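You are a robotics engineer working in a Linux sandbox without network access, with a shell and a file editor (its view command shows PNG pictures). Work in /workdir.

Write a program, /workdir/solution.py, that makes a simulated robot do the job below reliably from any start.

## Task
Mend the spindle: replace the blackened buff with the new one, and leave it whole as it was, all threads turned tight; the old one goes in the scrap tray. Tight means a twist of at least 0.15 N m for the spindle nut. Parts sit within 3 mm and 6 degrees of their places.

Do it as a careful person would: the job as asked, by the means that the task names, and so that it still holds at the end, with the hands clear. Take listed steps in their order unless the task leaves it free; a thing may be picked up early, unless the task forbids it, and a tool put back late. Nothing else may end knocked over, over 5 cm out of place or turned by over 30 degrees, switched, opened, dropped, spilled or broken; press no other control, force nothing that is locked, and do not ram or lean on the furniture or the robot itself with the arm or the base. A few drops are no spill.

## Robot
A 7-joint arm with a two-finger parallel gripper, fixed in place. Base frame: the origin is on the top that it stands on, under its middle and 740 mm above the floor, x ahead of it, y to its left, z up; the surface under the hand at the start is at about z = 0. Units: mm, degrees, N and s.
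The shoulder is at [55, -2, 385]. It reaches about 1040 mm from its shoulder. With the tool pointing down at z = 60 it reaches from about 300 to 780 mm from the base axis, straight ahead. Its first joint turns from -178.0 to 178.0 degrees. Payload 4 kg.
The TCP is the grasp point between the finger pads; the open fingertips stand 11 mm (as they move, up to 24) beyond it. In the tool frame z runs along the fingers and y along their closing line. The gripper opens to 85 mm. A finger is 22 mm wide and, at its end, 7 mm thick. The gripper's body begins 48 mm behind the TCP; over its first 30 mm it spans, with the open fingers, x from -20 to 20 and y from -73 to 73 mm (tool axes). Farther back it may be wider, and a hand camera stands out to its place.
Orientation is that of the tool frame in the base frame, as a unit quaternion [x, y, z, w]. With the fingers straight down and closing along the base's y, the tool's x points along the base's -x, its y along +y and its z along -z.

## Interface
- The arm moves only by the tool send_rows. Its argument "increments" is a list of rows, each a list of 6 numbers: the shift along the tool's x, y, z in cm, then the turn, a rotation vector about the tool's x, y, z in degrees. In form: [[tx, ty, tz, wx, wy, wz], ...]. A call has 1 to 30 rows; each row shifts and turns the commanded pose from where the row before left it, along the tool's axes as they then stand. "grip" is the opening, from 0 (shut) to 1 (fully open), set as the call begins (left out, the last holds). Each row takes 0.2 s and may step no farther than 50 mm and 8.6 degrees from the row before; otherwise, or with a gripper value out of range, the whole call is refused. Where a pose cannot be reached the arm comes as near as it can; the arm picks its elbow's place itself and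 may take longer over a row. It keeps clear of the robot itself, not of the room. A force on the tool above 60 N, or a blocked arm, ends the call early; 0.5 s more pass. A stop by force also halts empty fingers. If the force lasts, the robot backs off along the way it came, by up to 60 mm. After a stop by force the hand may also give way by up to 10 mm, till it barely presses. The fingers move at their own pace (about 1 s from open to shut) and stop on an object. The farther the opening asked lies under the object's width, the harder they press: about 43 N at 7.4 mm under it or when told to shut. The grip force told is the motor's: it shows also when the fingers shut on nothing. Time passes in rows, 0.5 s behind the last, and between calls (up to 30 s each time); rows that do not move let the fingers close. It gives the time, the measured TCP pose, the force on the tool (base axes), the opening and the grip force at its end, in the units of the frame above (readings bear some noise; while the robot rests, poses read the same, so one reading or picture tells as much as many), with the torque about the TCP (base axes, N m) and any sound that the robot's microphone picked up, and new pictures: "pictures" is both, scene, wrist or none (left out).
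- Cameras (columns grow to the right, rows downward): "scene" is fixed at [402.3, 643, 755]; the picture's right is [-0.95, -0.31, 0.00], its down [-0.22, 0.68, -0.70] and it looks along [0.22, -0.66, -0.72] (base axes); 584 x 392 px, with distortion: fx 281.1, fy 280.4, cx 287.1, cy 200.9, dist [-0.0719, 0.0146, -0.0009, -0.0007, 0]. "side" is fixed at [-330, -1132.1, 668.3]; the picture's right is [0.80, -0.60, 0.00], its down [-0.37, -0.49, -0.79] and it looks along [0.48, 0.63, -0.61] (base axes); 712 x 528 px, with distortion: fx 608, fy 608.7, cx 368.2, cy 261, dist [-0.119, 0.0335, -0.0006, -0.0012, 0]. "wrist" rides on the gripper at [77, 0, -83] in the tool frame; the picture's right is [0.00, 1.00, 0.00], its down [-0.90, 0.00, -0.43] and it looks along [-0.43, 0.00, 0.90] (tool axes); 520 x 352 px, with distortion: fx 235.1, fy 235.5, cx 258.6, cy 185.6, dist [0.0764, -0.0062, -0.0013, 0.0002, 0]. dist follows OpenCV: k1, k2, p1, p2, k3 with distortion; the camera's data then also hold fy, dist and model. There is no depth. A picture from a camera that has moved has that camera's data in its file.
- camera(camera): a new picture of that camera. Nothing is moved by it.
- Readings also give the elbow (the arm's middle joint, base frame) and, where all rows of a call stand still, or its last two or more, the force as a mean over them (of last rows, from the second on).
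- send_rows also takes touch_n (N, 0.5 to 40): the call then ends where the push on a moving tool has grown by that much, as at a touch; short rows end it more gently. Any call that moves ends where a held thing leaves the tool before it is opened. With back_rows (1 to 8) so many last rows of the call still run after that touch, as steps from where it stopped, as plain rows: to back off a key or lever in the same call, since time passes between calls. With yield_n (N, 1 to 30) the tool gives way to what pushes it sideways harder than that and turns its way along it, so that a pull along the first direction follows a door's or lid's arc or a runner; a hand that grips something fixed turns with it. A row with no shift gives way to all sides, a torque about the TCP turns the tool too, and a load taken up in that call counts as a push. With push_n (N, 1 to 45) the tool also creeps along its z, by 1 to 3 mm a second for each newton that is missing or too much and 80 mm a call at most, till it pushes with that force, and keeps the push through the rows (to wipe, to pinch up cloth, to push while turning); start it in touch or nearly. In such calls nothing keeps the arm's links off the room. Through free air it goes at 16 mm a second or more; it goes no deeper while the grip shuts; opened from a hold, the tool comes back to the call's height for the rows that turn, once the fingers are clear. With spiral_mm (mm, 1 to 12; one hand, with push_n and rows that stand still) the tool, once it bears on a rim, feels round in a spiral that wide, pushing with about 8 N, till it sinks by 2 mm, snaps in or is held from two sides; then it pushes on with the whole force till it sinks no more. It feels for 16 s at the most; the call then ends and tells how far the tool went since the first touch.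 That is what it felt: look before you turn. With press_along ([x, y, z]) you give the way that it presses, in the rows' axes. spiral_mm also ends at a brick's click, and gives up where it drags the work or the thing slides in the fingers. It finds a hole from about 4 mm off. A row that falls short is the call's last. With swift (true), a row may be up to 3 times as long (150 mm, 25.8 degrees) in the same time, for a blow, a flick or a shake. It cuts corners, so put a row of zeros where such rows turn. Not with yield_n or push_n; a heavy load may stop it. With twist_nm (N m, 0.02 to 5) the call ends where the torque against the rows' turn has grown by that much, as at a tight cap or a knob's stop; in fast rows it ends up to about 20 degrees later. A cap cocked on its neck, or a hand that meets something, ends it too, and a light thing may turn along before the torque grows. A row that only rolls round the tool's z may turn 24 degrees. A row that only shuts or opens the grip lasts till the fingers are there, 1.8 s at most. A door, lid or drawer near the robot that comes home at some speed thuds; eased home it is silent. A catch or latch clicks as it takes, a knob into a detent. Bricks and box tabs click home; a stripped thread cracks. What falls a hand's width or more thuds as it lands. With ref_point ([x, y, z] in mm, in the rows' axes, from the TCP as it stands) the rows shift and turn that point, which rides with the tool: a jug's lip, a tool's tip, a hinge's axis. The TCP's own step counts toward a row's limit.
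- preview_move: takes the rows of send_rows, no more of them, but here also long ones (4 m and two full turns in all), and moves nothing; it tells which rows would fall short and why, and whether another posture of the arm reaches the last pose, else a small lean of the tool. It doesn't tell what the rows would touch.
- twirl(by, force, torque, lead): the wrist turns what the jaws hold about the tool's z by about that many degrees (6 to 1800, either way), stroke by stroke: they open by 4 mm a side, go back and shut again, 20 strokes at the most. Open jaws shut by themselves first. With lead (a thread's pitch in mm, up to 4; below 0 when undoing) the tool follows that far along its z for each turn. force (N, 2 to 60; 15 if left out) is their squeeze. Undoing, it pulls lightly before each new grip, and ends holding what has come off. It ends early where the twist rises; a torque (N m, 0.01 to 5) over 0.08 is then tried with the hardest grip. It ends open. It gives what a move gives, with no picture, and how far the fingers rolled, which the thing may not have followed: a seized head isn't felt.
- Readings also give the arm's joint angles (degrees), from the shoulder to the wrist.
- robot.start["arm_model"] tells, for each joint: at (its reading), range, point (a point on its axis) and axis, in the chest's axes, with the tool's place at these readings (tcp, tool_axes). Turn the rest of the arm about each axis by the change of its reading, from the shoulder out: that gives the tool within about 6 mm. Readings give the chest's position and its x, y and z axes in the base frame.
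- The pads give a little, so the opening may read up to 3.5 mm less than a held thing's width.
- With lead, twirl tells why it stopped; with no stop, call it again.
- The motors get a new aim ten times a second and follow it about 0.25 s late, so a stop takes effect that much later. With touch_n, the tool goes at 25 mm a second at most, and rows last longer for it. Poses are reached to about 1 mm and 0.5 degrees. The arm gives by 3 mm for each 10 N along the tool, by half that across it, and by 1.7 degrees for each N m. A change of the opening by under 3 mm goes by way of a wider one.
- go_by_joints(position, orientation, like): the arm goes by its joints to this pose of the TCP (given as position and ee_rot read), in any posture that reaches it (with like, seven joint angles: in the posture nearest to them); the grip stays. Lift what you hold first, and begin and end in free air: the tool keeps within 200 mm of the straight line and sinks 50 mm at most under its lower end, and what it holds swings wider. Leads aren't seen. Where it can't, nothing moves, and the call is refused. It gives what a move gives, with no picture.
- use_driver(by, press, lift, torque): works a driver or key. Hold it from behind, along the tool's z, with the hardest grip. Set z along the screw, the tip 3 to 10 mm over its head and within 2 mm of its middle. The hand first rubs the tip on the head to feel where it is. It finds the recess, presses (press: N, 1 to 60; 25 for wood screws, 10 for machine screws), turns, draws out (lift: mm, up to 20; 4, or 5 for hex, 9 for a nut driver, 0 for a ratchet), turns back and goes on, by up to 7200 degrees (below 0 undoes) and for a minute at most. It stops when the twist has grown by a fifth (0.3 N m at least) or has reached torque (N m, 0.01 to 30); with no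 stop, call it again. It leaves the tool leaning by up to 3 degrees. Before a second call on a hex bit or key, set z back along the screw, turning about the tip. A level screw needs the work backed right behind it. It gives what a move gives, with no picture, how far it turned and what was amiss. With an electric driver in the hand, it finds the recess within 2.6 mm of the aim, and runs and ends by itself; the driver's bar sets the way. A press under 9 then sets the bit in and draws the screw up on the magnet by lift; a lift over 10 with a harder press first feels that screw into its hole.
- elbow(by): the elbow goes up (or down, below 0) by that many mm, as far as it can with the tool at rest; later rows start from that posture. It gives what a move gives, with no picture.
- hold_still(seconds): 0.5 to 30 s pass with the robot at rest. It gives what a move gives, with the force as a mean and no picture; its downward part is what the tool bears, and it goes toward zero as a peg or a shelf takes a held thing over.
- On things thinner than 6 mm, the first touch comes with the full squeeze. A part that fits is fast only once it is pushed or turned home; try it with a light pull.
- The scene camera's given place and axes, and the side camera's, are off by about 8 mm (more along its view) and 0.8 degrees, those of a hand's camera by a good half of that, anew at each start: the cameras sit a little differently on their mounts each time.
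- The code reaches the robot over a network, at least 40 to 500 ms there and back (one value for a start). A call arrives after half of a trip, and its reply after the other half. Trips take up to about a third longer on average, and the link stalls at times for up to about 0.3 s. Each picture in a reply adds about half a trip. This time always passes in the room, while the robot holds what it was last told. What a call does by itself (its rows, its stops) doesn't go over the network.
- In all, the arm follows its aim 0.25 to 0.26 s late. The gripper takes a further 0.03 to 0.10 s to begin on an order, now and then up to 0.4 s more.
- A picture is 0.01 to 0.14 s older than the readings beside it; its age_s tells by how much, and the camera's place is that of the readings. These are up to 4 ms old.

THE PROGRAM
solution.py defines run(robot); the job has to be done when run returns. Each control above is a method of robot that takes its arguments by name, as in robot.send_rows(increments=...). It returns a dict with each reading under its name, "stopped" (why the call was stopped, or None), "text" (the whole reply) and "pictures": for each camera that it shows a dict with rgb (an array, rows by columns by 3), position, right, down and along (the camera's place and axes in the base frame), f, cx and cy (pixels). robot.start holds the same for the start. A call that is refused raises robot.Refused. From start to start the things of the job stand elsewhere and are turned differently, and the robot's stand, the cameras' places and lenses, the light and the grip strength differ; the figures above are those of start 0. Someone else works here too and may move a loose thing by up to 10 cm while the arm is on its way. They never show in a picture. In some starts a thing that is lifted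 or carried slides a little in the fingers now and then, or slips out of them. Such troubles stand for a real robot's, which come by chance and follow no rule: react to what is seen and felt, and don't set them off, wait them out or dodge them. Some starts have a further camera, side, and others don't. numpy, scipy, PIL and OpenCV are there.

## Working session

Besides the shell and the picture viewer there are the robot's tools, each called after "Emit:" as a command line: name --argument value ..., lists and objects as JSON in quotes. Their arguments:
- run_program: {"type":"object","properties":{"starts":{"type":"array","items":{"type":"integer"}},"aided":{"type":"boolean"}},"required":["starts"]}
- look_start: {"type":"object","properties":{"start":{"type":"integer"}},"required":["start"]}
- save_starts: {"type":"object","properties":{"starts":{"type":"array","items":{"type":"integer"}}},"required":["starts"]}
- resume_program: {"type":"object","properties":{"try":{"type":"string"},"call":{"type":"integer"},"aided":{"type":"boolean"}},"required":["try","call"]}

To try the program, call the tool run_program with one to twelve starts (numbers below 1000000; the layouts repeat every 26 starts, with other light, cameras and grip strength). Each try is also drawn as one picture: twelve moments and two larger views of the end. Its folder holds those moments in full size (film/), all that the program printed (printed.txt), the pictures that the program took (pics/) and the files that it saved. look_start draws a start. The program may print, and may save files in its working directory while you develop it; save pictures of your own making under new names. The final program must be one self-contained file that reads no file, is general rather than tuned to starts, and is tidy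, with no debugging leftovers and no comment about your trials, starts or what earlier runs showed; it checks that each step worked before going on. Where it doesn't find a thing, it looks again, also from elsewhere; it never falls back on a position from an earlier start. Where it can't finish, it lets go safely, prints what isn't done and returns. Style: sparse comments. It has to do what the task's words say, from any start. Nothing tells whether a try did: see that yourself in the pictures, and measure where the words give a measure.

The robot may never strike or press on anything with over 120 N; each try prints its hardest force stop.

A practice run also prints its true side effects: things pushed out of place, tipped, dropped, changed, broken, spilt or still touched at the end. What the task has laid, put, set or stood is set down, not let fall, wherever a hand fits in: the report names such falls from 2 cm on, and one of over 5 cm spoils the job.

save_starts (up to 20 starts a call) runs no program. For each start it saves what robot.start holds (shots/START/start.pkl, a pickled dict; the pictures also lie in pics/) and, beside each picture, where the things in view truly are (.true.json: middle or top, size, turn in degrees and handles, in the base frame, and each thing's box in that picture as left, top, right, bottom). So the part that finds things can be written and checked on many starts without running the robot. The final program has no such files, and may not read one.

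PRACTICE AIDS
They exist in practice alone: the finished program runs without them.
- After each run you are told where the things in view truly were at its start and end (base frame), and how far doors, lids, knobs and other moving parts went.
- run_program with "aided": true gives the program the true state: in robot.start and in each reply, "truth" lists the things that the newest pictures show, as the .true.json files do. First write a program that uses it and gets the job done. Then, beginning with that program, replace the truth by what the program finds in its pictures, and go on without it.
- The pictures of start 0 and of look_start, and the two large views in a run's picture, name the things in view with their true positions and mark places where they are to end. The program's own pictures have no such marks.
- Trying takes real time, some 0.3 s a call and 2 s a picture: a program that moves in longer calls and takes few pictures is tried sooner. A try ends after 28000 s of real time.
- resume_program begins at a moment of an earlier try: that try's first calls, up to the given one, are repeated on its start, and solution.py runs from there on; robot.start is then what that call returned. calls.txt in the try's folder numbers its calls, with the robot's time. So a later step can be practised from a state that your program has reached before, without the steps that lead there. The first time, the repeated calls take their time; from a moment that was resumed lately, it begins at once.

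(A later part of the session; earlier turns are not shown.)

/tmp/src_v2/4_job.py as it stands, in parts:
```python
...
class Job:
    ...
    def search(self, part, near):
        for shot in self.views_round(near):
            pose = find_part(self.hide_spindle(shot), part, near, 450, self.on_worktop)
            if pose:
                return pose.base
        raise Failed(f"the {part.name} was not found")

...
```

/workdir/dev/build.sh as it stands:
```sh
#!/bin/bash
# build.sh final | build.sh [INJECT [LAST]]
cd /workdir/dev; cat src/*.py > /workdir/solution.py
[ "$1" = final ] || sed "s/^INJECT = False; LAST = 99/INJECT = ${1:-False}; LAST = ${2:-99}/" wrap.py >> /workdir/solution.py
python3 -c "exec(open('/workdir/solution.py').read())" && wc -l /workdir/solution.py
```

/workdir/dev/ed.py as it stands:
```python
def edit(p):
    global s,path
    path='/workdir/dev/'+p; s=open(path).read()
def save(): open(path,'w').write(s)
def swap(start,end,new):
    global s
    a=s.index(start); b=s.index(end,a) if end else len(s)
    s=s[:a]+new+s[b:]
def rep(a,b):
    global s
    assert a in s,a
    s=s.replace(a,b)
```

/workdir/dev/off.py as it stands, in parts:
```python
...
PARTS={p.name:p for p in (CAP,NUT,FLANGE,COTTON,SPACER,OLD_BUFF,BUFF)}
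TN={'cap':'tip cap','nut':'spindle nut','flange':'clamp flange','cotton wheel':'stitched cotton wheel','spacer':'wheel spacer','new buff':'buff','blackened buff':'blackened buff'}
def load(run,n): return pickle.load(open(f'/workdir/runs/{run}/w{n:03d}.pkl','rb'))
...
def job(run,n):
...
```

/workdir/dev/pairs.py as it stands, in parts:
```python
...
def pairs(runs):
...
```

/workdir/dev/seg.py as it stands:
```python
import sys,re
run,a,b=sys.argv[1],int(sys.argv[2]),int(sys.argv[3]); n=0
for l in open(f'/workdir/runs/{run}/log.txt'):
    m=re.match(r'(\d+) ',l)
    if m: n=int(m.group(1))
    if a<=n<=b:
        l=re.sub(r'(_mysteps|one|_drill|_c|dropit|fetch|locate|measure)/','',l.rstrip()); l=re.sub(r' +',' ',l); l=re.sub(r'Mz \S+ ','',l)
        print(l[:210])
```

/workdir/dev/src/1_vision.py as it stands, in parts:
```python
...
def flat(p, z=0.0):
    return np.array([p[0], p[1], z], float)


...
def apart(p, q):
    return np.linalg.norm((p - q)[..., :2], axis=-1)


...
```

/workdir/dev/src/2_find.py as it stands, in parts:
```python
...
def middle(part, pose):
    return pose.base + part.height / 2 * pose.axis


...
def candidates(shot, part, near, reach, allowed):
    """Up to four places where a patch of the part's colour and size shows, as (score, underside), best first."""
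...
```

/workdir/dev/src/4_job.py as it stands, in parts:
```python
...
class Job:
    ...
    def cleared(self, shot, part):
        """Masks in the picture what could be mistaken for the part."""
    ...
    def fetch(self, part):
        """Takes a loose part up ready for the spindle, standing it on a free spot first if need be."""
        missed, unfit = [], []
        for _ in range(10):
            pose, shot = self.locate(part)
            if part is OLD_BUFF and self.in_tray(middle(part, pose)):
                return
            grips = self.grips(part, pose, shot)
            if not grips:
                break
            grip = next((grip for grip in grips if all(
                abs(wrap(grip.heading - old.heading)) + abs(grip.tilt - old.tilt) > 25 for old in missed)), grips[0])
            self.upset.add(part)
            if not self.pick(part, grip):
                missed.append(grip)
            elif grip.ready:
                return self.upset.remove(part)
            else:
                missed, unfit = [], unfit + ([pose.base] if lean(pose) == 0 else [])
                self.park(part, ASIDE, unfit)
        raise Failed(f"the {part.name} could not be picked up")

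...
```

Emit:
run_program --starts '[243,208,225,226,237,218]' --aided true

```text
start 243: the program ran to its end; ended at 763 s after 303 calls; force stops 0; side effects: none; picture: runs/023_start243/film.png
truly, at the start (base frame, mm): spindle stand middle [138.0, -609.0, 77.0], turned -140.0 degrees; green abrasive wheel middle [138.0, -609.0, 46.0], turned -140.0 degrees; buff middle [172.0, -427.0, 17.0], turned -71.0 degrees; stitched cotton wheel middle [138.0, -609.0, 105.0], turned -140.0 degrees; clamp flange middle [138.0, -609.0, 120.0], turned -140.0 degrees; spindle nut middle [138.0, -609.0, 134.0], turned -140.0 degrees; tip cap middle [138.0, -609.0, 153.0], turned -140.0 degrees; blackened buff middle [138.0, -609.0, 74.0], turned -140.0 degrees; worn tray top [72.0, -826.0, 4.0], turned -95.0 degrees
truly, at the end (base frame, mm): spindle stand middle [138.0, -609.0, 77.0], turned -140.0 degrees; green abrasive wheel middle [138.0, -609.0, 46.0], turned -140.0 degrees; buff middle [137.0, -609.0, 74.0], turned -109.0 degrees; stitched cotton wheel middle [137.0, -609.0, 105.0], turned -139.0 degrees; clamp flange middle [137.0, -609.0, 120.0], turned -138.0 degrees; spindle nut middle [138.0, -609.0, 134.0], turned -19.0 degrees; tip cap middle [138.0, -609.0, 153.0], turned -139.0 degrees; blackened buff middle [72.0, -826.0, 12.0], turned 172.0 degrees; worn tray top [72.0, -826.0, 4.0], turned -95.0 degrees; spindle leaflet middle [353.0, -555.0, 133.0], turned -92.0 degrees; scrap tray middle [72.0, -826.0, 15.0], turned -95.0 degrees; spares board middle [65.0, -364.0, 9.0], turned -90.0 degrees
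The spindle is mended and the blackened buff is in the scrap tray.

start 208: the program ran to its end; ended at 817 s after 334 calls; force stops 0; side effects: none; picture: runs/023_start208/film.png
truly, at the start (base frame, mm): spindle stand middle [130.0, -566.0, 77.0], turned -116.0 degrees; green abrasive wheel middle [130.0, -566.0, 46.0], turned -116.0 degrees; buff middle [104.0, -414.0, 15.0], turned 135.0 degrees; stitched cotton wheel middle [130.0, -566.0, 105.0], turned -116.0 degrees; clamp flange middle [130.0, -566.0, 120.0], turned -116.0 degrees; spindle nut middle [130.0, -566.0, 134.0], turned -116.0 degrees; tip cap middle [130.0, -566.0, 153.0], turned -116.0 degrees; blackened buff middle [130.0, -566.0, 74.0], turned -116.0 degrees; worn tray top [43.0, -777.0, 4.0], turned -102.0 degrees; spares board middle [79.0, -294.0, 9.0], turned -72.0 degrees
truly, at the end (base frame, mm): spindle stand middle [130.0, -566.0, 77.0], turned -116.0 degrees; green abrasive wheel middle [130.0, -566.0, 46.0], turned -116.0 degrees; buff middle [131.0, -566.0, 74.0], turned 129.0 degrees; stitched cotton wheel middle [130.0, -567.0, 105.0], turned -116.0 degrees; clamp flange middle [130.0, -566.0, 120.0], turned -116.0 degrees; spindle nut middle [130.0, -566.0, 134.0], turned 14.0 degrees; tip cap middle [130.0, -566.0, 153.0], turned -118.0 degrees; blackened buff middle [43.0, -778.0, 12.0], turned -166.0 degrees; worn tray top [43.0, -777.0, 4.0], turned -102.0 degrees; spindle leaflet middle [367.0, -573.0, 133.0], turned -91.0 degrees; scrap tray middle [43.0, -777.0, 15.0], turned -102.0 degrees; spares board middle [79.0, -294.0, 9.0], turned -72.0 degrees
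The spindle is mended and the blackened buff is in the scrap tray.

start 225: the program ran to its end; ended at 747 s after 312 calls; force stops 0; side effects: none; picture: runs/023_start225/film.png
truly, at the start (base frame, mm): spindle stand middle [-13.0, -628.0, 77.0], turned -82.0 degrees; green abrasive wheel middle [-13.0, -628.0, 46.0], turned -82.0 degrees; buff middle [-21.0, -497.0, 8.0], turned -10.0 degrees; stitched cotton wheel middle [-13.0, -628.0, 105.0], turned -82.0 degrees; clamp flange middle [-13.0, -628.0, 120.0], turned -82.0 degrees; spindle nut middle [-13.0, -628.0, 134.0], turned -82.0 degrees; tip cap middle [-13.0, -628.0, 153.0], turned -82.0 degrees; blackened buff middle [-13.0, -628.0, 74.0], turned -82.0 degrees; worn tray top [52.0, -824.0, 4.0], turned -79.0 degrees; spindle leaflet middle [295.0, -579.0, 133.0], turned -90.0 degrees
truly, at the end (base frame, mm): spindle stand middle [-14.0, -628.0, 77.0], turned -82.0 degrees; green abrasive wheel middle [-14.0, -628.0, 46.0], turned -82.0 degrees; buff middle [-14.0, -628.0, 74.0], turned -10.0 degrees; stitched cotton wheel middle [-14.0, -628.0, 105.0], turned -76.0 degrees; clamp flange middle [-14.0, -627.0, 120.0], turned -82.0 degrees; spindle nut middle [-14.0, -628.0, 134.0], turned 65.0 degrees; tip cap middle [-14.0, -628.0, 153.0], turned -83.0 degrees; blackened buff middle [53.0, -826.0, 12.0], turned -117.0 degrees; worn tray top [52.0, -824.0, 4.0], turned -79.0 degrees; scrap tray middle [52.0, -824.0, 15.0], turned -79.0 degrees; spindle leaflet middle [295.0, -579.0, 133.0], turned -90.0 degrees; spares board middle [30.0, -319.0, 9.0], turned -107.0 degrees
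The spindle is mended and the blackened buff is in the scrap tray.

start 226: the program ran to its end; ended at 710 s after 316 calls; force stops 0; side effects: none; picture: runs/023_start226/film.png
truly, at the start (base frame, mm): spindle stand middle [390.0, 498.0, 77.0], turned 46.0 degrees; green abrasive wheel middle [390.0, 498.0, 46.0], turned 46.0 degrees; buff middle [217.0, 363.0, 17.0], turned -74.0 degrees; stitched cotton wheel middle [390.0, 498.0, 105.0], turned 46.0 degrees; clamp flange middle [390.0, 498.0, 120.0], turned 46.0 degrees; spindle nut middle [390.0, 498.0, 134.0], turned 46.0 degrees; tip cap middle [390.0, 498.0, 153.0], turned 46.0 degrees; blackened buff middle [390.0, 498.0, 74.0], turned 46.0 degrees; worn tray top [541.0, 704.0, 4.0], turned 47.0 degrees; spindle leaflet middle [154.0, 700.0, 133.0], turned 35.0 degrees; spares board middle [203.0, 318.0, 9.0], turned 34.0 degrees
truly, at the end (base frame, mm): spindle stand middle [390.0, 498.0, 77.0], turned 46.0 degrees; green abrasive wheel middle [390.0, 498.0, 46.0], turned 46.0 degrees; buff middle [391.0, 498.0, 74.0], turned -85.0 degrees; stitched cotton wheel middle [390.0, 498.0, 105.0], turned 51.0 degrees; clamp flange middle [390.0, 499.0, 120.0], turned 45.0 degrees; spindle nut middle [390.0, 498.0, 134.0], turned -177.0 degrees; tip cap middle [390.0, 498.0, 153.0], turned 46.0 degrees; blackened buff middle [540.0, 705.0, 12.0], turned 4.0 degrees; worn tray top [541.0, 704.0, 4.0], turned 47.0 degrees; spindle leaflet middle [154.0, 700.0, 133.0], turned 35.0 degrees; scrap tray middle [541.0, 704.0, 15.0], turned 47.0 degrees; spares board middle [203.0, 318.0, 9.0], turned 34.0 degrees
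The spindle is mended and the blackened buff is in the scrap tray.

start 237: the program ran to its end; ended at 833 s after 333 calls; force stops 0; side effects: none; picture: runs/023_start237/film.png
truly, at the start (base frame, mm): spindle stand middle [74.0, -569.0, 77.0], turned -59.0 degrees; green abrasive wheel middle [74.0, -569.0, 46.0], turned -59.0 degrees; buff middle [197.0, -434.0, 8.0], turned -41.0 degrees; stitched cotton wheel middle [74.0, -569.0, 105.0], turned -59.0 degrees; clamp flange middle [74.0, -569.0, 120.0], turned -59.0 degrees; spindle nut middle [74.0, -569.0, 134.0], turned -59.0 degrees; tip cap middle [74.0, -569.0, 153.0], turned -59.0 degrees; blackened buff middle [74.0, -569.0, 74.0], turned -59.0 degrees; worn tray top [23.0, -768.0, 4.0], turned -73.0 degrees; spindle leaflet middle [407.0, -546.0, 133.0], turned -73.0 degrees
truly, at the end (base frame, mm): spindle stand middle [74.0, -569.0, 77.0], turned -59.0 degrees; green abrasive wheel middle [74.0, -569.0, 46.0], turned -59.0 degrees; buff middle [74.0, -569.0, 74.0], turned -59.0 degrees; stitched cotton wheel middle [74.0, -568.0, 105.0], turned -58.0 degrees; clamp flange middle [75.0, -569.0, 120.0], turned -62.0 degrees; spindle nut middle [74.0, -569.0, 134.0], turned 80.0 degrees; tip cap middle [74.0, -569.0, 153.0], turned -58.0 degrees; blackened buff middle [22.0, -769.0, 12.0], turned -108.0 degrees; worn tray top [23.0, -768.0, 4.0], turned -73.0 degrees; scrap tray middle [23.0, -768.0, 15.0], turned -73.0 degrees; spindle leaflet middle [407.0, -546.0, 133.0], turned -73.0 degrees; spares board middle [33.0, -286.0, 9.0], turned -97.0 degrees
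The spindle is mended and the blackened buff is in the scrap tray.

start 218: the program ran to its end; ended at 805 s after 342 calls; force stops 0; side effects: none; picture: runs/023_start218/film.png
truly, at the start (base frame, mm): spindle stand middle [390.0, 531.0, 77.0], turned 59.0 degrees; green abrasive wheel middle [390.0, 531.0, 46.0], turned 59.0 degrees; buff middle [307.0, 327.0, 17.0], turned -173.0 degrees; stitched cotton wheel middle [390.0, 531.0, 105.0], turned 59.0 degrees; clamp flange middle [390.0, 531.0, 120.0], turned 59.0 degrees; spindle nut middle [390.0, 531.0, 134.0], turned 59.0 degrees; tip cap middle [390.0, 531.0, 153.0], turned 59.0 degrees; blackened buff middle [390.0, 531.0, 74.0], turned 59.0 degrees; worn tray top [545.0, 656.0, 4.0], turned 20.0 degrees; spares board middle [224.0, 259.0, 9.0], turned 56.0 degrees; spindle leaflet middle [182.0, 676.0, 133.0], turned 43.0 degrees
truly, at the end (base frame, mm): spindle stand middle [390.0, 531.0, 77.0], turned 59.0 degrees; green abrasive wheel middle [391.0, 531.0, 46.0], turned 59.0 degrees; buff middle [391.0, 530.0, 74.0], turned -175.0 degrees; stitched cotton wheel middle [391.0, 530.0, 105.0], turned 118.0 degrees; clamp flange middle [391.0, 531.0, 120.0], turned 60.0 degrees; spindle nut middle [390.0, 531.0, 134.0], turned -160.0 degrees; tip cap middle [390.0, 531.0, 153.0], turned 59.0 degrees; blackened buff middle [544.0, 659.0, 12.0], turned 16.0 degrees; worn tray top [545.0, 656.0, 4.0], turned 20.0 degrees; spindle leaflet middle [182.0, 676.0, 133.0], turned 43.0 degrees; scrap tray middle [545.0, 656.0, 15.0], turned 20.0 degrees; spares board middle [224.0, 259.0, 9.0], turned 56.0 degrees
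The spindle is mended and the blackened buff is in the scrap tray.
```

```bash
cd /workdir && tail -5 /tmp/tgen.txt; wc -l /tmp/tgen.txt; for r in runs/023_*; do python3 dev/lg2.py $(basename $r) | tr '\n' ' ' | cut -c1-1500; echo; done
```

```text
016_start9 303 nut 8.0 0 4.3s 0 [-0.21  0.01 -0.5 ]
016_start9 329 spacer 23.0 0 5.6s 0 [0.52 0.34 0.  ]
016_start9 351 spacer 7.0 0 4.7s 0 [0.38 0.48 0.  ]
016_start9 378 cotton wheel 25.0 0 4.0s 1 [ 1.38  0.27 -0.28]
016_start9 397 cotton wheel 9.0 0 3.6s 0 [ 0.39 -0.56  0.  ]
96 /tmp/tgen.txt
== 023_start208  cap park@6: (-111,-78,10)t0 down  nut park@18: (0,0,136)t0 (0,0,138)t0 (0,0,140)t0 (0,0,142)t0 (1,0,144)t0 (1,0,146)t0 (1,-1,148)t0 (1,-1,150)t0 (53,120,8)t0 down  flange park@74: (-176,-46,6)t0 down  cotton wheel park@87: (-183,105,9)t0 down  spacer park@101: (0,0,89)t0 (-83,87,7)t0 down  blackened buff scrap@114: (-87,-212,12)t0 down  new buff put_on@130: pick@140+ (-132,26,8)t0 down pick@157+ on (0,0,74)t0  spacer put_on@166: (-138,23,7)t0 pick@177- pick@187+ on (0,1,89)t0  cotton wheel put_on@194: pick@203+ on (0,-1,105)t0  flange put_on@212: (-174,-47,6)t0 pick@222+ on (0,0,120)t0  nut put_on@229: (55,121,8)t0 pick@238+ on (0,0,142)t0 (0,0,140)t0 (0,0,138)t0 (0,0,136)t0 (0,0,134)t0  cap put_on@315: pick@324+ on (0,0,153)t0 

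== 023_start218  cap park@6: (-27,-134,10)t0 down  nut park@18: (0,0,136)t0 (0,0,138)t0 (0,0,140)t0 (0,0,142)t0 (1,0,144)t1 (0,-1,146)t1 (0,-1,149)t1 (-127,-45,8)t0 down  flange park@82: (75,-113,6)t0 down  cotton wheel park@95: (28,-185,9)t0 down  spacer park@108: (0,0,89)t0 (-91,-101,7)t0 down  blackened buff scrap@121: (154,128,12)t0 down  new buff put_on@139: (-82,-202,17)t0 pick@150+ on (1,-1,74)t0  spacer put_on@161: pick@172+ on (0,0,89)t0  cotton wheel put_on@179: (30,-247,9)t0 (31,-265,9)t0 pick@189- pick@199+ (-89,-110,9)t0 down pick@214+ on (1,-1,105)t0  flange put_on@224: pick@233+ on (1,0,120)t0  nut put_on@242: pick@252+ on (0,0,142)t0 (0,0,140)t0 (0,0,138)t0 (0,0,136)t0 (0,0,134)t0  cap put_on@321: pick@331+ on (0,0,153)t0 

== 023_start225  cap park@6: (119,-64,10)t0 down  nut park@17: (0,0,136)t0 (0,0,138)t0 (0,0,140)t0 (0,0,142)t0 (-1,0,144)t1 (-1,0,147)t1 (-1,0,149)t1 (126,10,8)t0 down  flange park@74: (-92,108,6)t0 down  cotton wheel park@86: (-93,177,9)t0 down  spacer park@98: (-1,0,89)t0 SLIP@105 (0,0,89)t0 feel 82 (59,140,7)t0 down  blackened buff scrap@124: (66,-198,12)t0 down  new buff put_on@141: pick@152+ on (-1,0,74)t0  spacer put_on@160: pick@171+ on (-1,1,89)t0  cotton wheel put_on@178: pick@187+ on (-1,0,105)t0  flange put_on@195: pick@205+ on (-1,1,120)t0  nut put_on@212: pick@221+ on (-1,0,142)t0 (-1,0,140)t0 (-1,0,138)t0 (-1,0,136)t0 (-1,0,134)t0  cap put_on@294: pick@303+ on (-1,0,153)t0 

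== 023_start226  cap park@6: (-133,29,10)t0 down  nut park@18: (0,0,136)t0 (0,0,138)t0 (0,0,140)t0 (0,0,142)t0 (0,0,144)t0 (-1,0,146)t0 (-1,0,149)t0 (-13,-136,8)t0 down  flange park@79: (-39,129,6)t0 down  cotton wheel park@91: (69,-114,9)t0 down  spacer park@104: (0,0,89)t0 (-91,78,7)t0 down  blackened buff scrap@116: (150,207,12)t0 down  new buff put_on@132: pick@144+ on (1,0,74)t0  spacer put_on@154: (-98,86,7)t0 (-126,116,7)t0 pick@165- pick@174+ on (-1,0,89)t0  cotton wheel put_on@182: pick@190+ on (0,0,105)t0  flange put_on@197: pick@206+ on (0,1,120)t0  nut put_on@214: pick@222+ on (0,0,142)t0 (0,0,140)t0 (0,0,138)t0 (0,0,136)t0 (0,0,134)t0  cap put_on@297: pick@306+ on (0,0,153)t0 

== 023_start237  cap park@6: (133,-28,10)t0 down  nut park@17: (0,0,136)t0 (0,0,138)t0 (0,0,140)t0 (0,0,142)t0 (0,0,144)t0 (1,0,146)t0 (1,0,148)t0 (129,44,8)t0 down  flange park@76: (76,-111,6)t0 down  cotton wheel park@88: (-108,-80,9)t0 down  spacer park@101: (0,0,89)t0 (145,-89,7)t0 down  blackened buff scrap@114: (-52,-200,12)t0 down  new buff put_on@131: pick@143+ on (0,1,74)t0  spacer put_on@153: (143,-158,7)t0 (142,-177,7)t0 pick@165- pick@175+ (142,-89,7)t0 down pick@190+ on (0,-1,89)t0  cotton wheel put_on@197: pick@206+ on (0,1,105)t0  flange put_on@213: pick@222+ on (0,0,120)t0  nut put_on@230: pick@240+ on (0,0,142)t0 (0,0,140)t0 (0,0,138)t0 (0,0,136)t0 (0,0,134)t0  cap put_on@314: pick@323+ on (0,0,153)t0 

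== 023_start243  cap park@6: (-132,28,10)t0 down  nut park@17: (0,0,136)t0 (0,0,138)t0 (0,0,140)t0 (0,0,142)t0 (-1,0,144)t0 (-1,0,146)t0 (-1,0,150)t0 (-100,80,8)t0 down  flange park@71: (-181,-20,6)t0 down  cotton wheel park@84: (-192,72,9)t0 down  spacer park@96: (-1,0,89)t0 (-176,-77,7)t0 down  blackened buff scrap@109: (-66,-217,12)t0 down  new buff put_on@125: pick@137+ on (-1,0,74)t0  spacer put_on@145: pick@154+ on (-1,0,89)t0  cotton wheel put_on@160: pick@169+ on (-1,0,105)t0  flange put_on@178: pick@188+ on (-1,0,120)t0  nut put_on@195: pick@204+ on (0,0,142)t0 (0,0,140)t0 (0,0,138)t0 (0,0,136)t0 (0,0,134)t0  cap put_on@284: pick@293+ on (0,0,153)t0 
```

```bash
cd /workdir && python3 dev/seg.py 023_start218 180 200 | cut -c1-190; echo; python3 dev/seg.py 023_start226 155 168 | cut -c1-190; python3 - <<'E'
import re
n=0;ok=0
for l in open('/tmp/tgen.txt'):
    m=re.search(r's (\d+) \[(.*)\]',l); n+=1
    if m and int(m.group(1))<=4 and max(abs(float(x)) for x in m.group(2).split())<=1.6: ok+=1
print(ok,n)
E
```

```text
180 430.9 g/close_view/look/travel/go 5 {'grip': 70} [414.2 348.6 205. ] h40 t-0 F [-0.8 -0.2 0.3] g 70.9 q [ 1 0 50 -4]
181 432.6 g/close_view/look/travel/go 5 {'grip': 70} [412.5 345.9 110.2] h40 t-0 F [ 0.5 0. -0.5] g 70.9 q [ 0 0 37 -5]
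 # find_upright (cotton wheel) -> ([418.31 345.7 0. ] [0. 0. 1.])
182 434.1 g/pick/travel/go 1 {'grip': 65} [414.1 344.3 90.3] h40 t-0 F [0.3 0. 0.1] g 65.8 q [ 0 0 34 -4]
183 434.9 g/pick/travel/go 1 {'grip': 65} [414.8 344.9 59.4] h40 t-0 F [ 0.4 -0.1 -0.3] g 65.8 q [ 0 0 31 -4]
 MOVED stitched cotton wheel [420.0, 284.0, 9.0] 0
184 436.1 g/pick/go_exactly/go 3 [415.8 345.7 54.9] h40 t-0 F [-0.2 -0. -0. ] g 65.8 q [ 0 0 31 -4]
 MOVED stitched cotton wheel [421.0, 266.0, 9.0] 0
185 437.4 g/pick/go_exactly/go 3 [418. 345.8 53.9] h40 t-0 F [ 0.2 -0.2 0.1] g 65.8 q [ 0 0 31 -4]
186 439.2 g/pick/go 6 {'touch_n': 4} [418.8 346.1 23.7] h40 t-0 F [-0.6 0.6 0.7] g 65.8 q [ 0 0 28 -4]
187 440.4 g/pick/close_on/set_gap 1 {'grip': 43} [418.7 346.1 23.5] h40 t-0 F [ 0.1 0.1 -0.1] g 42.8 q [ 0 0 28 -4]
188 441.6 g/pick/close_on/set_gap 1 {'grip': 67} [418.7 346.1 23.5] h40 t-0 F [0. 0. 0.3] g 67.5 q [ 0 0 28 -4]
189 443.1 g/pick/go_z/go 4 [419. 347.2 89.9] h40 t-0 F [-0.6 0. 0.1] g 67.5 q [ 0 0 35 -4]
 # pick (cotton wheel) -> False
190 444.3 g/close_view/look/travel/go 3 {'grip': 70} [419.8 346.4 110.2] h40 t-0 F [-0.2 -0.3 -0.1] g 70.8 q [ 0 0 38 -4]
 # find_upright (cotton wheel) -> None
191 446.2 g/close_view/look/travel/go 4 {'grip': 70} [427.2 274.1 110.2] h33 t-0 F [ 0.4 -0.4 -0. ] g 70.8 q [ 1 -1 32 -3]
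 # find_upright (cotton wheel) -> ([421.34 266.26 0. ] [0. 0. 1.])
192 448.2 g/close_view/look/travel/go 5 {'grip': 70} [349.4 254.2 107.8] h13 t-0 F [-0.5 -0.2 0.2] g 70.8 q [ 6 -9 22 -20]
 # find_tumbled (cotton wheel) -> ([421.35 266.26 0. ] [0. 0. 1.])
193 453.9 g/pick/travel/go 2 {'grip': 65} [422. 266.4 87.5] h22 t-12 F [ 0.3 1. -0.7] g 65.5 q [ 2 -5 48 -8]
194 454.7 g/pick/travel/go 1 {'grip': 65} [421.5 265.8 57.5] h22 t-12 F [ 0.1 -0.1 0.6] g 65.5 q [ 1 -5 44 -8]
195 455.9 g/pick/go_exactly/go 3 [420.8 266.9 53.8] h22 t-12 F [ 0. -0. -0.2] g 65.5 q [ 1 -5 44 -8]
196 457.1 g/pick/go_exactly/go 3 [422.6 265.9 56.2] h22 t-12 F [ 0.2 -0.1 -0.1] g 65.5 q [ 1 -5 44 -8]
197 459.2 g/pick/go 7 {'touch_n': 4} [423.7 266.8 27.2] h22 t-12 F [-0.2 0.6 -0.3] g 65.5 q [ 1 -5 42 -8]
198 460.4 g/pick/close_on/set_gap 1 {'grip': 43} [423.8 266.8 27.6] h22 t-12 F [0.1 0.3 0.3] g 53.6 q [ 1 -5 42 -8]
199 461.9 g/pick/go_z/go 4 [424.6 266.9 92.7] h22 t-12 F [0.1 0.8 0.2] g 53.6 q [ 1 -5 48 -8]
 HELD stitched cotton wheel [ 1.2 -0.1 18.9] 0
 # pick (cotton wheel) -> True
200 465.3 g/park/set_down/travel/go 14 [297.9 424.1 91.1] h130 t-12 F [0.8 0.1 0. ] g 53.6 q [-15 32 47 37]

155 363.6 g/close_view/look/travel/go 2 [392.2 494.2 258.1] h127 t35 F [-0.6 0. -0.3] g 61.0 q [-42 -3 54 84]
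156 366.2 g/close_view/look/travel/go 10 {'grip': 70} [296.7 573. 261.6] h63 t0 F [ 0.8 -0.3 -0.1] g 70.5 q [-2 2 73 -6]
157 368.0 g/close_view/look/travel/go 6 {'grip': 70} [298.8 570.7 110.9] h63 t0 F [-0.2 0.2 -0.7] g 70.5 q [ 0 1 55 -5]
 # find_upright (spacer) -> ([298.89 576.49 0. ] [0. 0. 1.])
158 370.0 g/pick/travel/go 4 {'grip': 36} [300.3 575.1 91. ] h88 t0 F [ 0. -0.4 -0.5] g 36.7 q [-7 8 54 16]
 MOVED wheel spacer [292.0, 584.0, 7.0] 0
159 370.9 g/pick/travel/go 1 {'grip': 36} [300.1 574.6 61.8] h88 t0 F [-0.3 0.2 -0.3] g 36.7 q [-6 8 51 16]
 MOVED wheel spacer [264.0, 614.0, 7.0] 0
160 372.1 g/pick/go_exactly/go 3 [299.9 575.9 57.3] h88 t0 F [ 0.2 0.2 -0.1] g 36.7 q [-6 8 51 16]
161 373.2 g/pick/go_exactly/go 3 [299.1 576.2 56.1] h88 t0 F [ 0.3 -0.3 -0.1] g 36.7 q [-6 7 51 16]
162 375.2 g/pick/go 7 {'touch_n': 4} [299.6 575.6 25.2] h88 t0 F [-0.8 0.1 0.1] g 36.7 q [-6 8 48 16]
163 376.4 g/pick/close_on/set_gap 1 {'grip': 14} [299.5 575.6 25.3] h88 t0 F [-0.1 -0.2 -0.2] g 14.7 q [-6 8 48 16]
164 377.5 g/pick/close_on/set_gap 1 {'grip': 38} [299.5 575.6 25.3] h88 t0 F [-0. 0.2 -0.2] g 38.2 q [-6 8 48 16]
165 378.9 g/pick/go_z/go 4 [299.4 576.3 88.3] h88 t0 F [-0.4 -0.4 0.1] g 38.2 q [-7 7 54 16]
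 # pick (spacer) -> False
166 380.7 g/close_view/look/travel/go 6 {'grip': 70} [298.9 576.2 109.1] h63 t-0 F [ 0.1 -0.1 -0.1] g 70.6 q [-1 1 56 -6]
 # find_upright (spacer) -> ([264.05 614.09 0. ] [0. 0. 1.])
167 382.8 g/close_view/look/travel/go 4 {'grip': 70} [263.9 612.2 109.4] h67 t-0 F [-0.1 0.6 -0. ] g 70.6 q [-2 2 60 -6]
 # find_upright (spacer) -> ([263.66 613.84 0. ] [0. 0. 1.])
168 385.4 g/close_view/look/travel/go 4 {'grip': 70} [233.2 541.3 108.5] h67 t-0 F [-0.1 -0.1 -0.2] g 70.6 q [-2 2 47 -7]
 # find_tumbled (spacer) -> ([263.64 613.84 0. ] [0. 0. 1.])
62 96
```

```bash
cd /workdir && cat dev/t_gen.py; awk '{print}' /tmp/tgen.txt | python3 -c "
import sys,re
n=ok=0
for l in sys.stdin:
    m=re.search(r's (\d+) \[(.*)\]',l); n+=1
    if m and int(m.group(1))<=4 and max(abs(float(x)) for x in m.group(2).split())<=1.6: ok+=1
    else: print(l.strip())
"
```

```text
exec(open('/workdir/dev/off.py').read())
P=pickle.load(open('/tmp/pairs.pkl','rb'))
k,m=int(sys.argv[1]),int(sys.argv[2])
for run,a,b,name,c,tilt in P[k::m]:
    if len(sys.argv)>3 and name not in sys.argv[3:]: continue
    part=PARTS[name]; j,d,s1=job(run,a); s2=mkshot(load(run,b)); t0=time.time()
    shots=[j.cleared(s,part) for s in (s1,s2)]
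    found=candidates(s1,part,flat(c),30,lambda p:True)
    if not found: print(run,a,name,'no candidate'); continue
    r=find_tumbled(shots,part,found[0][1])
    print(run,a,name,c[2],tilt,f'{time.time()-t0:.1f}s', r and f'{lean(r):.0f} {middle(part,r)-c}')
013_start21 163 blackened buff 27.0 90 7.1s 90 [1.32 1.29 3.93]
013_start21 178 blackened buff 26.0 90 4.2s 90 [0.5  0.19 0.97]
013_start5 81 nut 14.0 90 6.5s 90 [ 0.19  0.16 -0.62]
014_start17 128 nut 14.0 90 6.6s 90 [ 0.52  2.79 -0.5 ]
014_start17 146 nut 14.0 90 6.4s 90 [ 0.14 -0.71 -0.54]
014_start17 371 flange 22.0 0 9.4s None
014_start17 447 nut 8.0 180 4.1s 180 [-0.16 -0.62 -0.5 ]
014_start2 143 nut 8.0 180 3.7s 180 [ 0.67  0.17 -0.5 ]
014_start2 158 cap 9.0 89 3.4s 90 [ 0.32  0.8  -0.05]
014_start2 174 cap 9.0 90 3.5s 90 [ 0.32  0.56 -0.1 ]
014_start2 263 flange 15.0 29 5.0s 27 [-0.1  -0.28 -1.31]
014_start2 283 cotton wheel no candidate
014_start9 189 flange 11.0 147 8.4s 147 [0.6  0.16 0.86]
014_start9 199 flange 12.0 137 7.2s 135 [ 0.74 -0.3   0.86]
014_start9 213 flange 6.0 180 6.9s 180 [-0.08 -0.    0.  ]
014_start9 270 flange 6.0 180 6.9s 180 [ 0.54 -0.04  0.  ]
014_start9 280 flange 12.0 139 7.0s 141 [ 0.69  0.51 -0.5 ]
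016_start17 125 nut 14.0 90 4.5s 90 [-1.23  2.46 -0.64]
016_start17 141 nut 8.0 180 3.7s 180 [-0.41 -0.4  -0.5 ]
016_start17 156 nut 14.0 90 4.1s 90 [-0.43 -1.14 -0.5 ]
016_start17 307 nut 11.0 42 4.2s 39 [-0.71 -1.1   1.64]
016_start17 417 cotton wheel 20.0 152 4.2s 27 [-1.02 -1.96  0.87]
016_start2 198 spacer 23.0 180 4.9s 16 [-0.4  -1.67  0.32]
016_start2 229 flange no candidate
016_start2 261 flange 6.0 180 5.8s 180 [-0.45  0.1   0.  ]
016_start2 278 flange 6.0 180 5.7s 180 [-0.63 -0.13  0.  ]
016_start2 297 flange 6.0 180 5.2s 180 [-0.93 -0.79  0.  ]
016_start2 309 flange 16.0 33 4.8s 33 [0.26 0.58 0.77]
016_start2 486 nut no candidate
016_start2 601 cotton wheel 17.0 20 3.1s 13 [-0.02  1.02 -0.59]
016_start7 193 cap no candidate
016_start9 160 cap 9.0 90 3.1s 90 [ 0.55  1.17 -0.  ]
016_start9 264 nut 8.0 180 3.9s 180 [ 0.25 -0.31 -0.5 ]
016_start9 285 nut 14.0 90 4.4s 90 [-0.08 -0.4  -0.6 ]
```

```bash
cd /workdir && cat > /tmp/t.py <<'E'
exec(open('/workdir/dev/off.py').read())
PAL=np.uint8([(60,90,70),(255,255,255),(0,255,255),(0,0,255),(160,100,40),(255,255,0),(255,0,0),(0,255,0),(40,0,40),(120,120,255),(255,0,255)])
P=pickle.load(open('/tmp/pairs.pkl','rb')); ims=[]
g0=grounds_round
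for run,a,b,name,c,tilt in P:
    if (run,a) not in [('014_start2',283),('016_start2',229),('016_start2',486),('016_start7',193),('014_start17',371)]: continue
    part=PARTS[name]; j,d,s1=job(run,a); j.cleared(s1,part)
    grounds_round=g0; f1=candidates(s1,part,flat(c),30,lambda p:True)
    grounds_round=lambda *a:[0.]; f2=candidates(s1,part,flat(c),30,lambda p:True)
    print(run,a,name,c,tilt,f1,f2)
    ims.append(np.vstack([d['rgb'][:,60:460],PAL[s1.colour][:,60:460]]))
cv2.imwrite('/tmp/a.png',np.hstack(ims)[...,::-1])
E
python3 /tmp/t.py
```

```text
014_start17 371 flange [  18. -589.   22.] 0 [(np.float32(0.7178218), array([  19.5 , -584.48,    0.  ]))] [(np.float32(0.7178218), array([  19.5 , -584.48,    0.  ]))]
014_start2 283 cotton wheel [448. 591.   9.] 180 [] []
016_start2 229 flange [352. 436.   6.] 180 [] []
016_start2 486 nut [448. 604.   8.] 0 [] []
016_start7 193 cap [513. 542.   9.] 89 [] []
```

View /tmp/a.png

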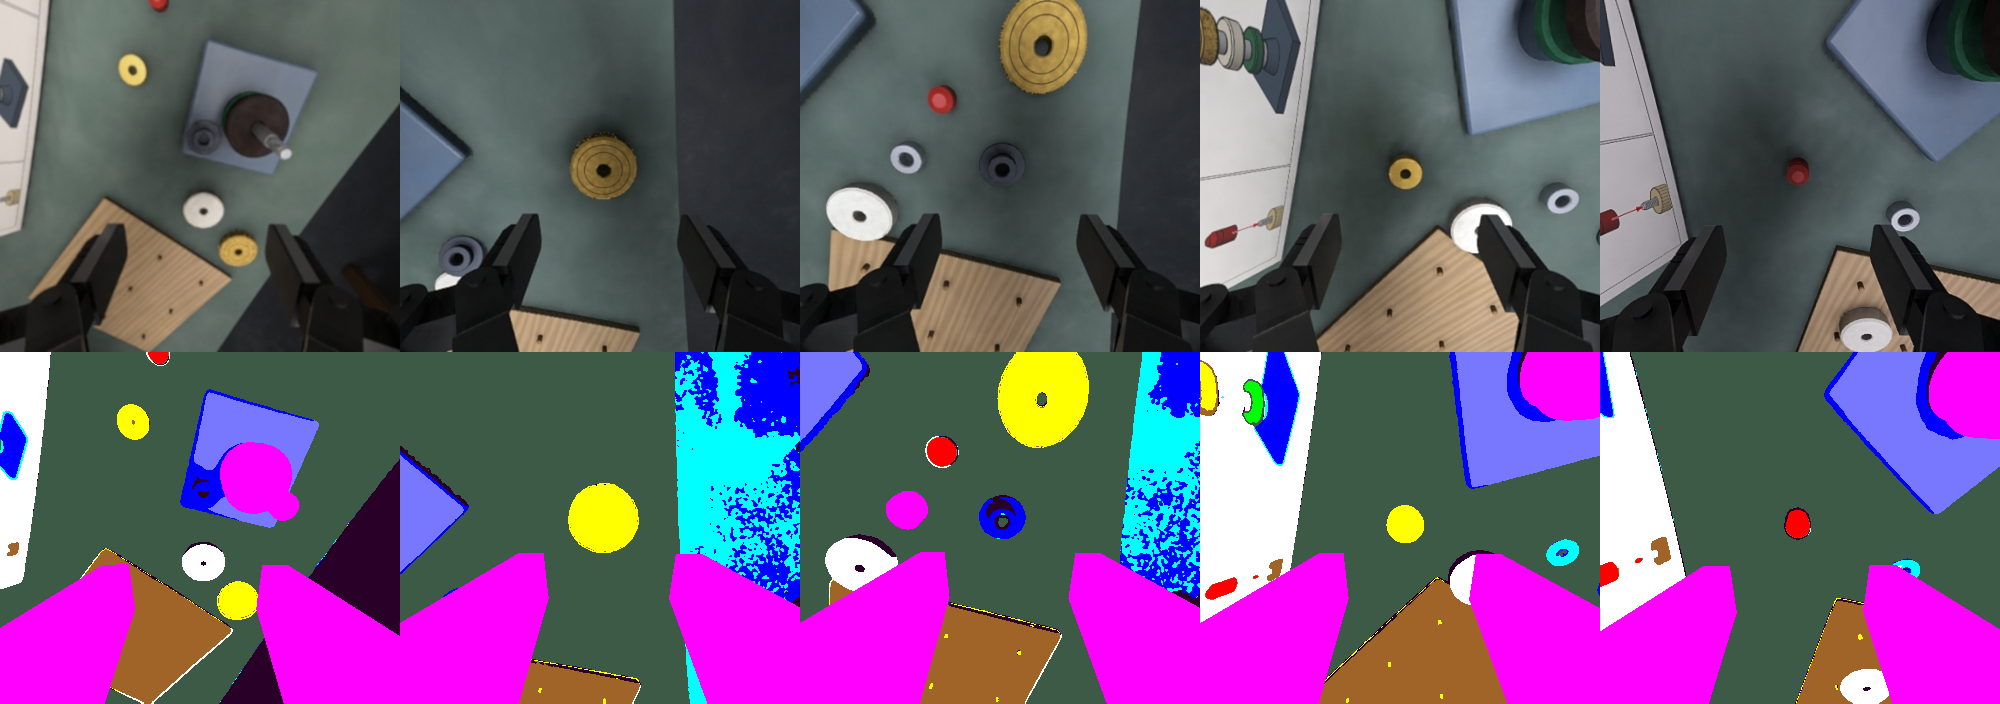

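```bash
cd /workdir && cat > /tmp/t.py <<'E'
exec(open('/workdir/dev/off.py').read())
P=pickle.load(open('/tmp/pairs.pkl','rb'))
for run,a,b,name,c,tilt in P:
    if (run,a) not in [('014_start2',283),('016_start2',229),('016_start2',486),('016_start7',193)]: continue
    part=PARTS[name]; j,d,s1=job(run,a); j.cleared(s1,part)
    print(run,a,b,name,c,d['truth'][TN[name]]['centre'],candidates(s1,part,flat(c),130,lambda p:True))
E
python3 /tmp/t.py; cat > /tmp/p.py <<'E'
exec(open('/workdir/dev/ed.py').read())
edit('src/4_job.py')
rep('''            grip = next((grip for grip in grips if all(''','''            missed = [old for old in missed if apart(middle(part, old.pose), middle(part, pose)) < 10]
            grip = next((grip for grip in grips if all(''')
save()
E
python3 /tmp/p.py
```

```text
014_start2 283 295 cotton wheel [448. 591.   9.] [490.0, 341.0, 9.0] []
016_start2 229 241 flange [352. 436.   6.] [406.0, 309.0, 6.0] []
016_start2 486 497 nut [448. 604.   8.] [264.0, 464.0, 8.0] []
016_start7 193 204 cap [513. 542.   9.] [277.0, 464.0, 10.0] []
```

```bash
cd /workdir && dev/build.sh True
```

```text
1468 /workdir/solution.py
```

Emit:
run_program --starts '[202,211,222,231]' --aided true

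```text
start 202: the program ran to its end; ended at 965 s after 434 calls; force stops 0; side effects: none; picture: runs/024_start202/film.png
truly, at the start (base frame, mm): spindle stand middle [27.0, -568.0, 77.0], turned -75.0 degrees; green abrasive wheel middle [27.0, -568.0, 46.0], turned -75.0 degrees; buff middle [149.0, -525.0, 8.0], turned -121.0 degrees; stitched cotton wheel middle [27.0, -568.0, 105.0], turned -75.0 degrees; clamp flange middle [27.0, -568.0, 120.0], turned -75.0 degrees; spindle nut middle [27.0, -568.0, 134.0], turned -75.0 degrees; tip cap middle [27.0, -568.0, 153.0], turned -75.0 degrees; blackened buff middle [27.0, -568.0, 74.0], turned -75.0 degrees; worn tray top [105.0, -787.0, 4.0], turned -83.0 degrees
truly, at the end (base frame, mm): spindle stand middle [27.0, -567.0, 77.0], turned -75.0 degrees; green abrasive wheel middle [27.0, -567.0, 46.0], turned -75.0 degrees; buff middle [26.0, -567.0, 74.0], turned -108.0 degrees; stitched cotton wheel middle [27.0, -567.0, 105.0], turned -86.0 degrees; clamp flange middle [27.0, -567.0, 120.0], turned -54.0 degrees; spindle nut middle [27.0, -567.0, 134.0], turned 90.0 degrees; tip cap middle [27.0, -567.0, 153.0], turned -76.0 degrees; blackened buff middle [105.0, -786.0, 12.0], turned -108.0 degrees; worn tray top [105.0, -787.0, 4.0], turned -83.0 degrees; scrap tray middle [105.0, -787.0, 15.0], turned -83.0 degrees; spindle leaflet middle [344.0, -468.0, 133.0], turned -82.0 degrees; spares board middle [52.0, -309.0, 9.0], turned -96.0 degrees
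The spindle is mended and the blackened buff is in the scrap tray.

start 211: the program ran to its end; ended at 1421 s after 557 calls; force stops 0; side effects: spindle nut is still touched; picture: runs/024_start211/film.png
truly, at the start (base frame, mm): spindle stand middle [74.0, -569.0, 77.0], turned -59.0 degrees; green abrasive wheel middle [74.0, -569.0, 46.0], turned -59.0 degrees; buff middle [197.0, -434.0, 8.0], turned -41.0 degrees; stitched cotton wheel middle [74.0, -569.0, 105.0], turned -59.0 degrees; clamp flange middle [74.0, -569.0, 120.0], turned -59.0 degrees; spindle nut middle [74.0, -569.0, 134.0], turned -59.0 degrees; tip cap middle [74.0, -569.0, 153.0], turned -59.0 degrees; blackened buff middle [74.0, -569.0, 74.0], turned -59.0 degrees; worn tray top [23.0, -768.0, 4.0], turned -73.0 degrees
truly, at the end (base frame, mm): spindle stand middle [74.0, -569.0, 77.0], turned -59.0 degrees; green abrasive wheel middle [74.0, -569.0, 46.0], turned -63.0 degrees; buff middle [75.0, -569.0, 74.0], turned -158.0 degrees; stitched cotton wheel middle [75.0, -569.0, 105.0], turned -81.0 degrees; clamp flange middle [75.0, -569.0, 120.0], turned -99.0 degrees; spindle nut middle [77.0, -569.0, 282.0], turned 26.0 degrees; tip cap middle [206.0, -598.0, 10.0], turned 164.0 degrees; blackened buff middle [24.0, -768.0, 12.0], turned -105.0 degrees; worn tray top [23.0, -768.0, 4.0], turned -73.0 degrees; scrap tray middle [23.0, -768.0, 15.0], turned -73.0 degrees; spindle leaflet middle [407.0, -546.0, 133.0], turned -73.0 degrees; spares board middle [33.0, -286.0, 9.0], turned -96.0 degrees
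Stopped: the nut does not come tight. Not done: put the nut on; put the cap on; see that the spindle stands whole.

start 222: the program ran to its end; ended at 1017 s after 440 calls; force stops 0; side effects: none; picture: runs/024_start222/film.png
truly, at the start (base frame, mm): spindle stand middle [3.0, -660.0, 77.0], turned -83.0 degrees; green abrasive wheel middle [3.0, -660.0, 46.0], turned -83.0 degrees; buff middle [86.0, -538.0, 8.0], turned 70.0 degrees; stitched cotton wheel middle [3.0, -660.0, 105.0], turned -83.0 degrees; clamp flange middle [3.0, -660.0, 120.0], turned -83.0 degrees; spindle nut middle [3.0, -660.0, 134.0], turned -83.0 degrees; tip cap middle [3.0, -660.0, 153.0], turned -83.0 degrees; blackened buff middle [3.0, -660.0, 74.0], turned -83.0 degrees; worn tray top [81.0, -831.0, 4.0], turned -115.0 degrees; spares board middle [20.0, -333.0, 9.0], turned -87.0 degrees
truly, at the end (base frame, mm): spindle stand middle [3.0, -660.0, 77.0], turned -83.0 degrees; green abrasive wheel middle [3.0, -660.0, 46.0], turned -83.0 degrees; buff middle [3.0, -661.0, 74.0], turned 62.0 degrees; stitched cotton wheel middle [2.0, -660.0, 105.0], turned -50.0 degrees; clamp flange middle [2.0, -660.0, 120.0], turned -71.0 degrees; spindle nut middle [3.0, -660.0, 134.0], turned 38.0 degrees; tip cap middle [3.0, -660.0, 153.0], turned -72.0 degrees; blackened buff middle [82.0, -831.0, 12.0], turned -117.0 degrees; worn tray top [81.0, -831.0, 4.0], turned -115.0 degrees; scrap tray middle [81.0, -831.0, 15.0], turned -115.0 degrees; spindle leaflet middle [300.0, -492.0, 133.0], turned -77.0 degrees; spares board middle [20.0, -333.0, 9.0], turned -87.0 degrees
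The spindle is mended and the blackened buff is in the scrap tray.

start 231: the program ran to its end; ended at 1058 s after 435 calls; force stops 0; side effects: none; picture: runs/024_start231/film.png
truly, at the start (base frame, mm): spindle stand middle [158.0, -598.0, 77.0], turned -64.0 degrees; green abrasive wheel middle [158.0, -598.0, 46.0], turned -64.0 degrees; buff middle [179.0, -406.0, 17.0], turned 22.0 degrees; stitched cotton wheel middle [158.0, -598.0, 105.0], turned -64.0 degrees; clamp flange middle [158.0, -598.0, 120.0], turned -64.0 degrees; spindle nut middle [158.0, -598.0, 134.0], turned -64.0 degrees; tip cap middle [158.0, -598.0, 153.0], turned -64.0 degrees; blackened buff middle [158.0, -598.0, 74.0], turned -64.0 degrees; worn tray top [145.0, -839.0, 4.0], turned -65.0 degrees; spares board middle [83.0, -353.0, 9.0], turned -103.0 degrees
truly, at the end (base frame, mm): spindle stand middle [158.0, -598.0, 77.0], turned -64.0 degrees; green abrasive wheel middle [157.0, -598.0, 46.0], turned -64.0 degrees; buff middle [157.0, -597.0, 74.0], turned 20.0 degrees; stitched cotton wheel middle [158.0, -597.0, 105.0], turned -67.0 degrees; clamp flange middle [157.0, -598.0, 120.0], turned -57.0 degrees; spindle nut middle [158.0, -598.0, 134.0], turned 30.0 degrees; tip cap middle [158.0, -598.0, 153.0], turned -73.0 degrees; blackened buff middle [144.0, -838.0, 12.0], turned -103.0 degrees; worn tray top [145.0, -839.0, 4.0], turned -65.0 degrees; spindle leaflet middle [368.0, -568.0, 133.0], turned -87.0 degrees; scrap tray middle [145.0, -839.0, 15.0], turned -65.0 degrees; spares board middle [83.0, -353.0, 9.0], turned -103.0 degrees
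The spindle is mended and the blackened buff is in the scrap tray.
```

```bash
cd /workdir; for r in runs/024_*; do python3 dev/lg2.py $(basename $r) | sed -E 's/\(-?[01],-?[01],1[34][0-9]\)t[01] //g'; echo; done
```

```text
== 024_start202 
cap park@6: (-48,-120,10)t0 down 
nut park@17: DROP feel 133.71 (48,-107,8)t0 down 
flange park@89: (-92,97,6)t0 down 
cotton wheel park@102: DROP (0,0,105)t0 feel 96 (-101,-88,9)t0 down 
spacer park@127: (0,0,89)t0 DROP (0,0,89)t0 feel 82 (144,-20,7)t0 down 
blackened buff scrap@151: (78,-218,12)t0 down 
new buff put_on@168: DROP (123,44,8)t0 pick@190+ on (-1,1,74)t0 
spacer put_on@201: DROP (144,-21,7)t0 pick@221+ (145,-21,184)t0 on (0,1,89)t0 
cotton wheel put_on@227: DROP (-100,-88,9)t0 pick@246+ on (0,1,105)t0 
flange put_on@253: pick@262+ DROP (-88,97,6)t0 (-88,97,6)t0 pick@274+ on (0,1,120)t0 
nut put_on@281: DROP (49,-106,8)t0 SLIP@301 (45,-108,8)t0 pick@309+ on 
cap put_on@390: DROP (-49,-120,10)t0 pick@408+ on (0,1,153)t0

== 024_start211 
cap park@6: DROP (134,-246,9)t89 (134,-246,9)t89 pick@29+ (-118,-87,9)t89 down (-118,-88,9)t91 pick@48+ (133,25,10)t0 down (131,24,10)t0 pick@65+ (132,-29,10)t0 down 
nut park@70: (1,0,150)t0 DROP (131,41,8)t0 (131,41,8)t0 pick@137+ (128,44,8)t0 down 
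flange park@142: DROP (0,0,120)t0 feel 114 (76,-112,6)t0 down 
cotton wheel park@170: DROP (0,0,105)t0 feel 96 (-111,-77,9)t0 down 
spacer park@195: DROP (145,-88,7)t0 (145,-88,7)t0 pick@216+ (144,-90,7)t0 down 
blackened buff scrap@221: DROP (1,0,74)t0 feel 66 (-50,-199,12)t0 down 
new buff put_on@255: pick@266+ DROP (29,51,24)t0 (29,51,24)t0 feel None pick@287+ (-95,96,8)t0 down pick@305+ on (1,0,74)t0 
spacer put_on@312: pick@322+ DROP (1,1,89)t0 (1,1,89)t0 feel 82 on (1,1,89)t0 
cotton wheel put_on@348: pick@358+ DROP (-110,-68,9)t0 (-110,-68,9)t0 pick@371+ on (1,1,105)t0 
flange put_on@378: pick@387+ DROP (0,-1,120)t0 (0,-1,120)t0 feel 114 on (1,0,120)t0 
nut put_on@412: pick@421+ DROP (113,0,8)t180 (113,0,8)t180 feel None (115,2,8)t180 pick@441+ on (0,1,133)t180 (1,-1,133)t180 FAILED@537 (3,0,282)t180

== 024_start222 
cap park@6: (132,27,10)t0 down 
nut park@17: DROP (-100,90,8)t0 (-100,90,8)t0 pick@82+ (-100,92,8)t0 down 
flange park@87: (127,-27,6)t0 down 
cotton wheel park@100: DROP (0,0,105)t0 feel 96 (-120,23,9)t0 down 
spacer park@127: (0,0,89)t0 DROP (0,0,89)t0 feel 82 (-105,157,7)t0 down 
blackened buff scrap@157: (79,-171,12)t0 down 
new buff put_on@176: pick@184+ DROP (0,0,74)t0 (0,0,74)t0 feel 66 on (0,-1,74)t0 
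spacer put_on@219: pick@230+ DROP (0,0,89)t0 (0,0,89)t0 feel 82 on (-1,0,89)t0 
cotton wheel put_on@252: (-119,21,9)t0 DROP (-119,23,9)t0 pick@272+ on (-1,0,105)t0 
flange put_on@278: pick@288+ DROP (0,0,120)t0 (0,0,120)t0 feel 114 on (-1,0,120)t0 
nut put_on@310: pick@319+ on 
cap put_on@397: pick@405+ DROP (132,26,10)t0 (132,26,10)t0 pick@419+ on (0,0,153)t0

== 024_start231 
cap park@6: (-112,77,10)t0 down 
nut park@17: (-89,-94,8)t0 down 
flange park@73: DROP (-1,0,120)t0 feel 114 (-177,48,6)t0 down 
cotton wheel park@100: DROP (0,0,105)t0 feel 96 (-203,-88,9)t0 down 
spacer park@127: (0,0,89)t0 DROP (-1,0,89)t0 feel 82 (-212,-12,7)t0 down 
blackened buff scrap@153: DROP (0,0,74)t0 feel 66 (-14,-240,12)t0 down 
new buff put_on@188: pick@199+ DROP (21,191,17)t0 (21,191,17)t0 pick@215+ on (-1,1,74)t0 
spacer put_on@225: pick@235+ DROP (-215,-11,7)t0 (-215,-11,7)t0 pick@247+ on (0,1,89)t0 
cotton wheel put_on@255: DROP (-202,-87,9)t0 pick@276+ on (0,1,105)t0 
flange put_on@283: (-175,49,6)t0 DROP (-175,51,6)t0 pick@304+ on (-1,0,120)t0 
nut put_on@311: pick@320+ on 
cap put_on@392: DROP (-110,77,10)t0 pick@411+ on (0,0,153)t0
```

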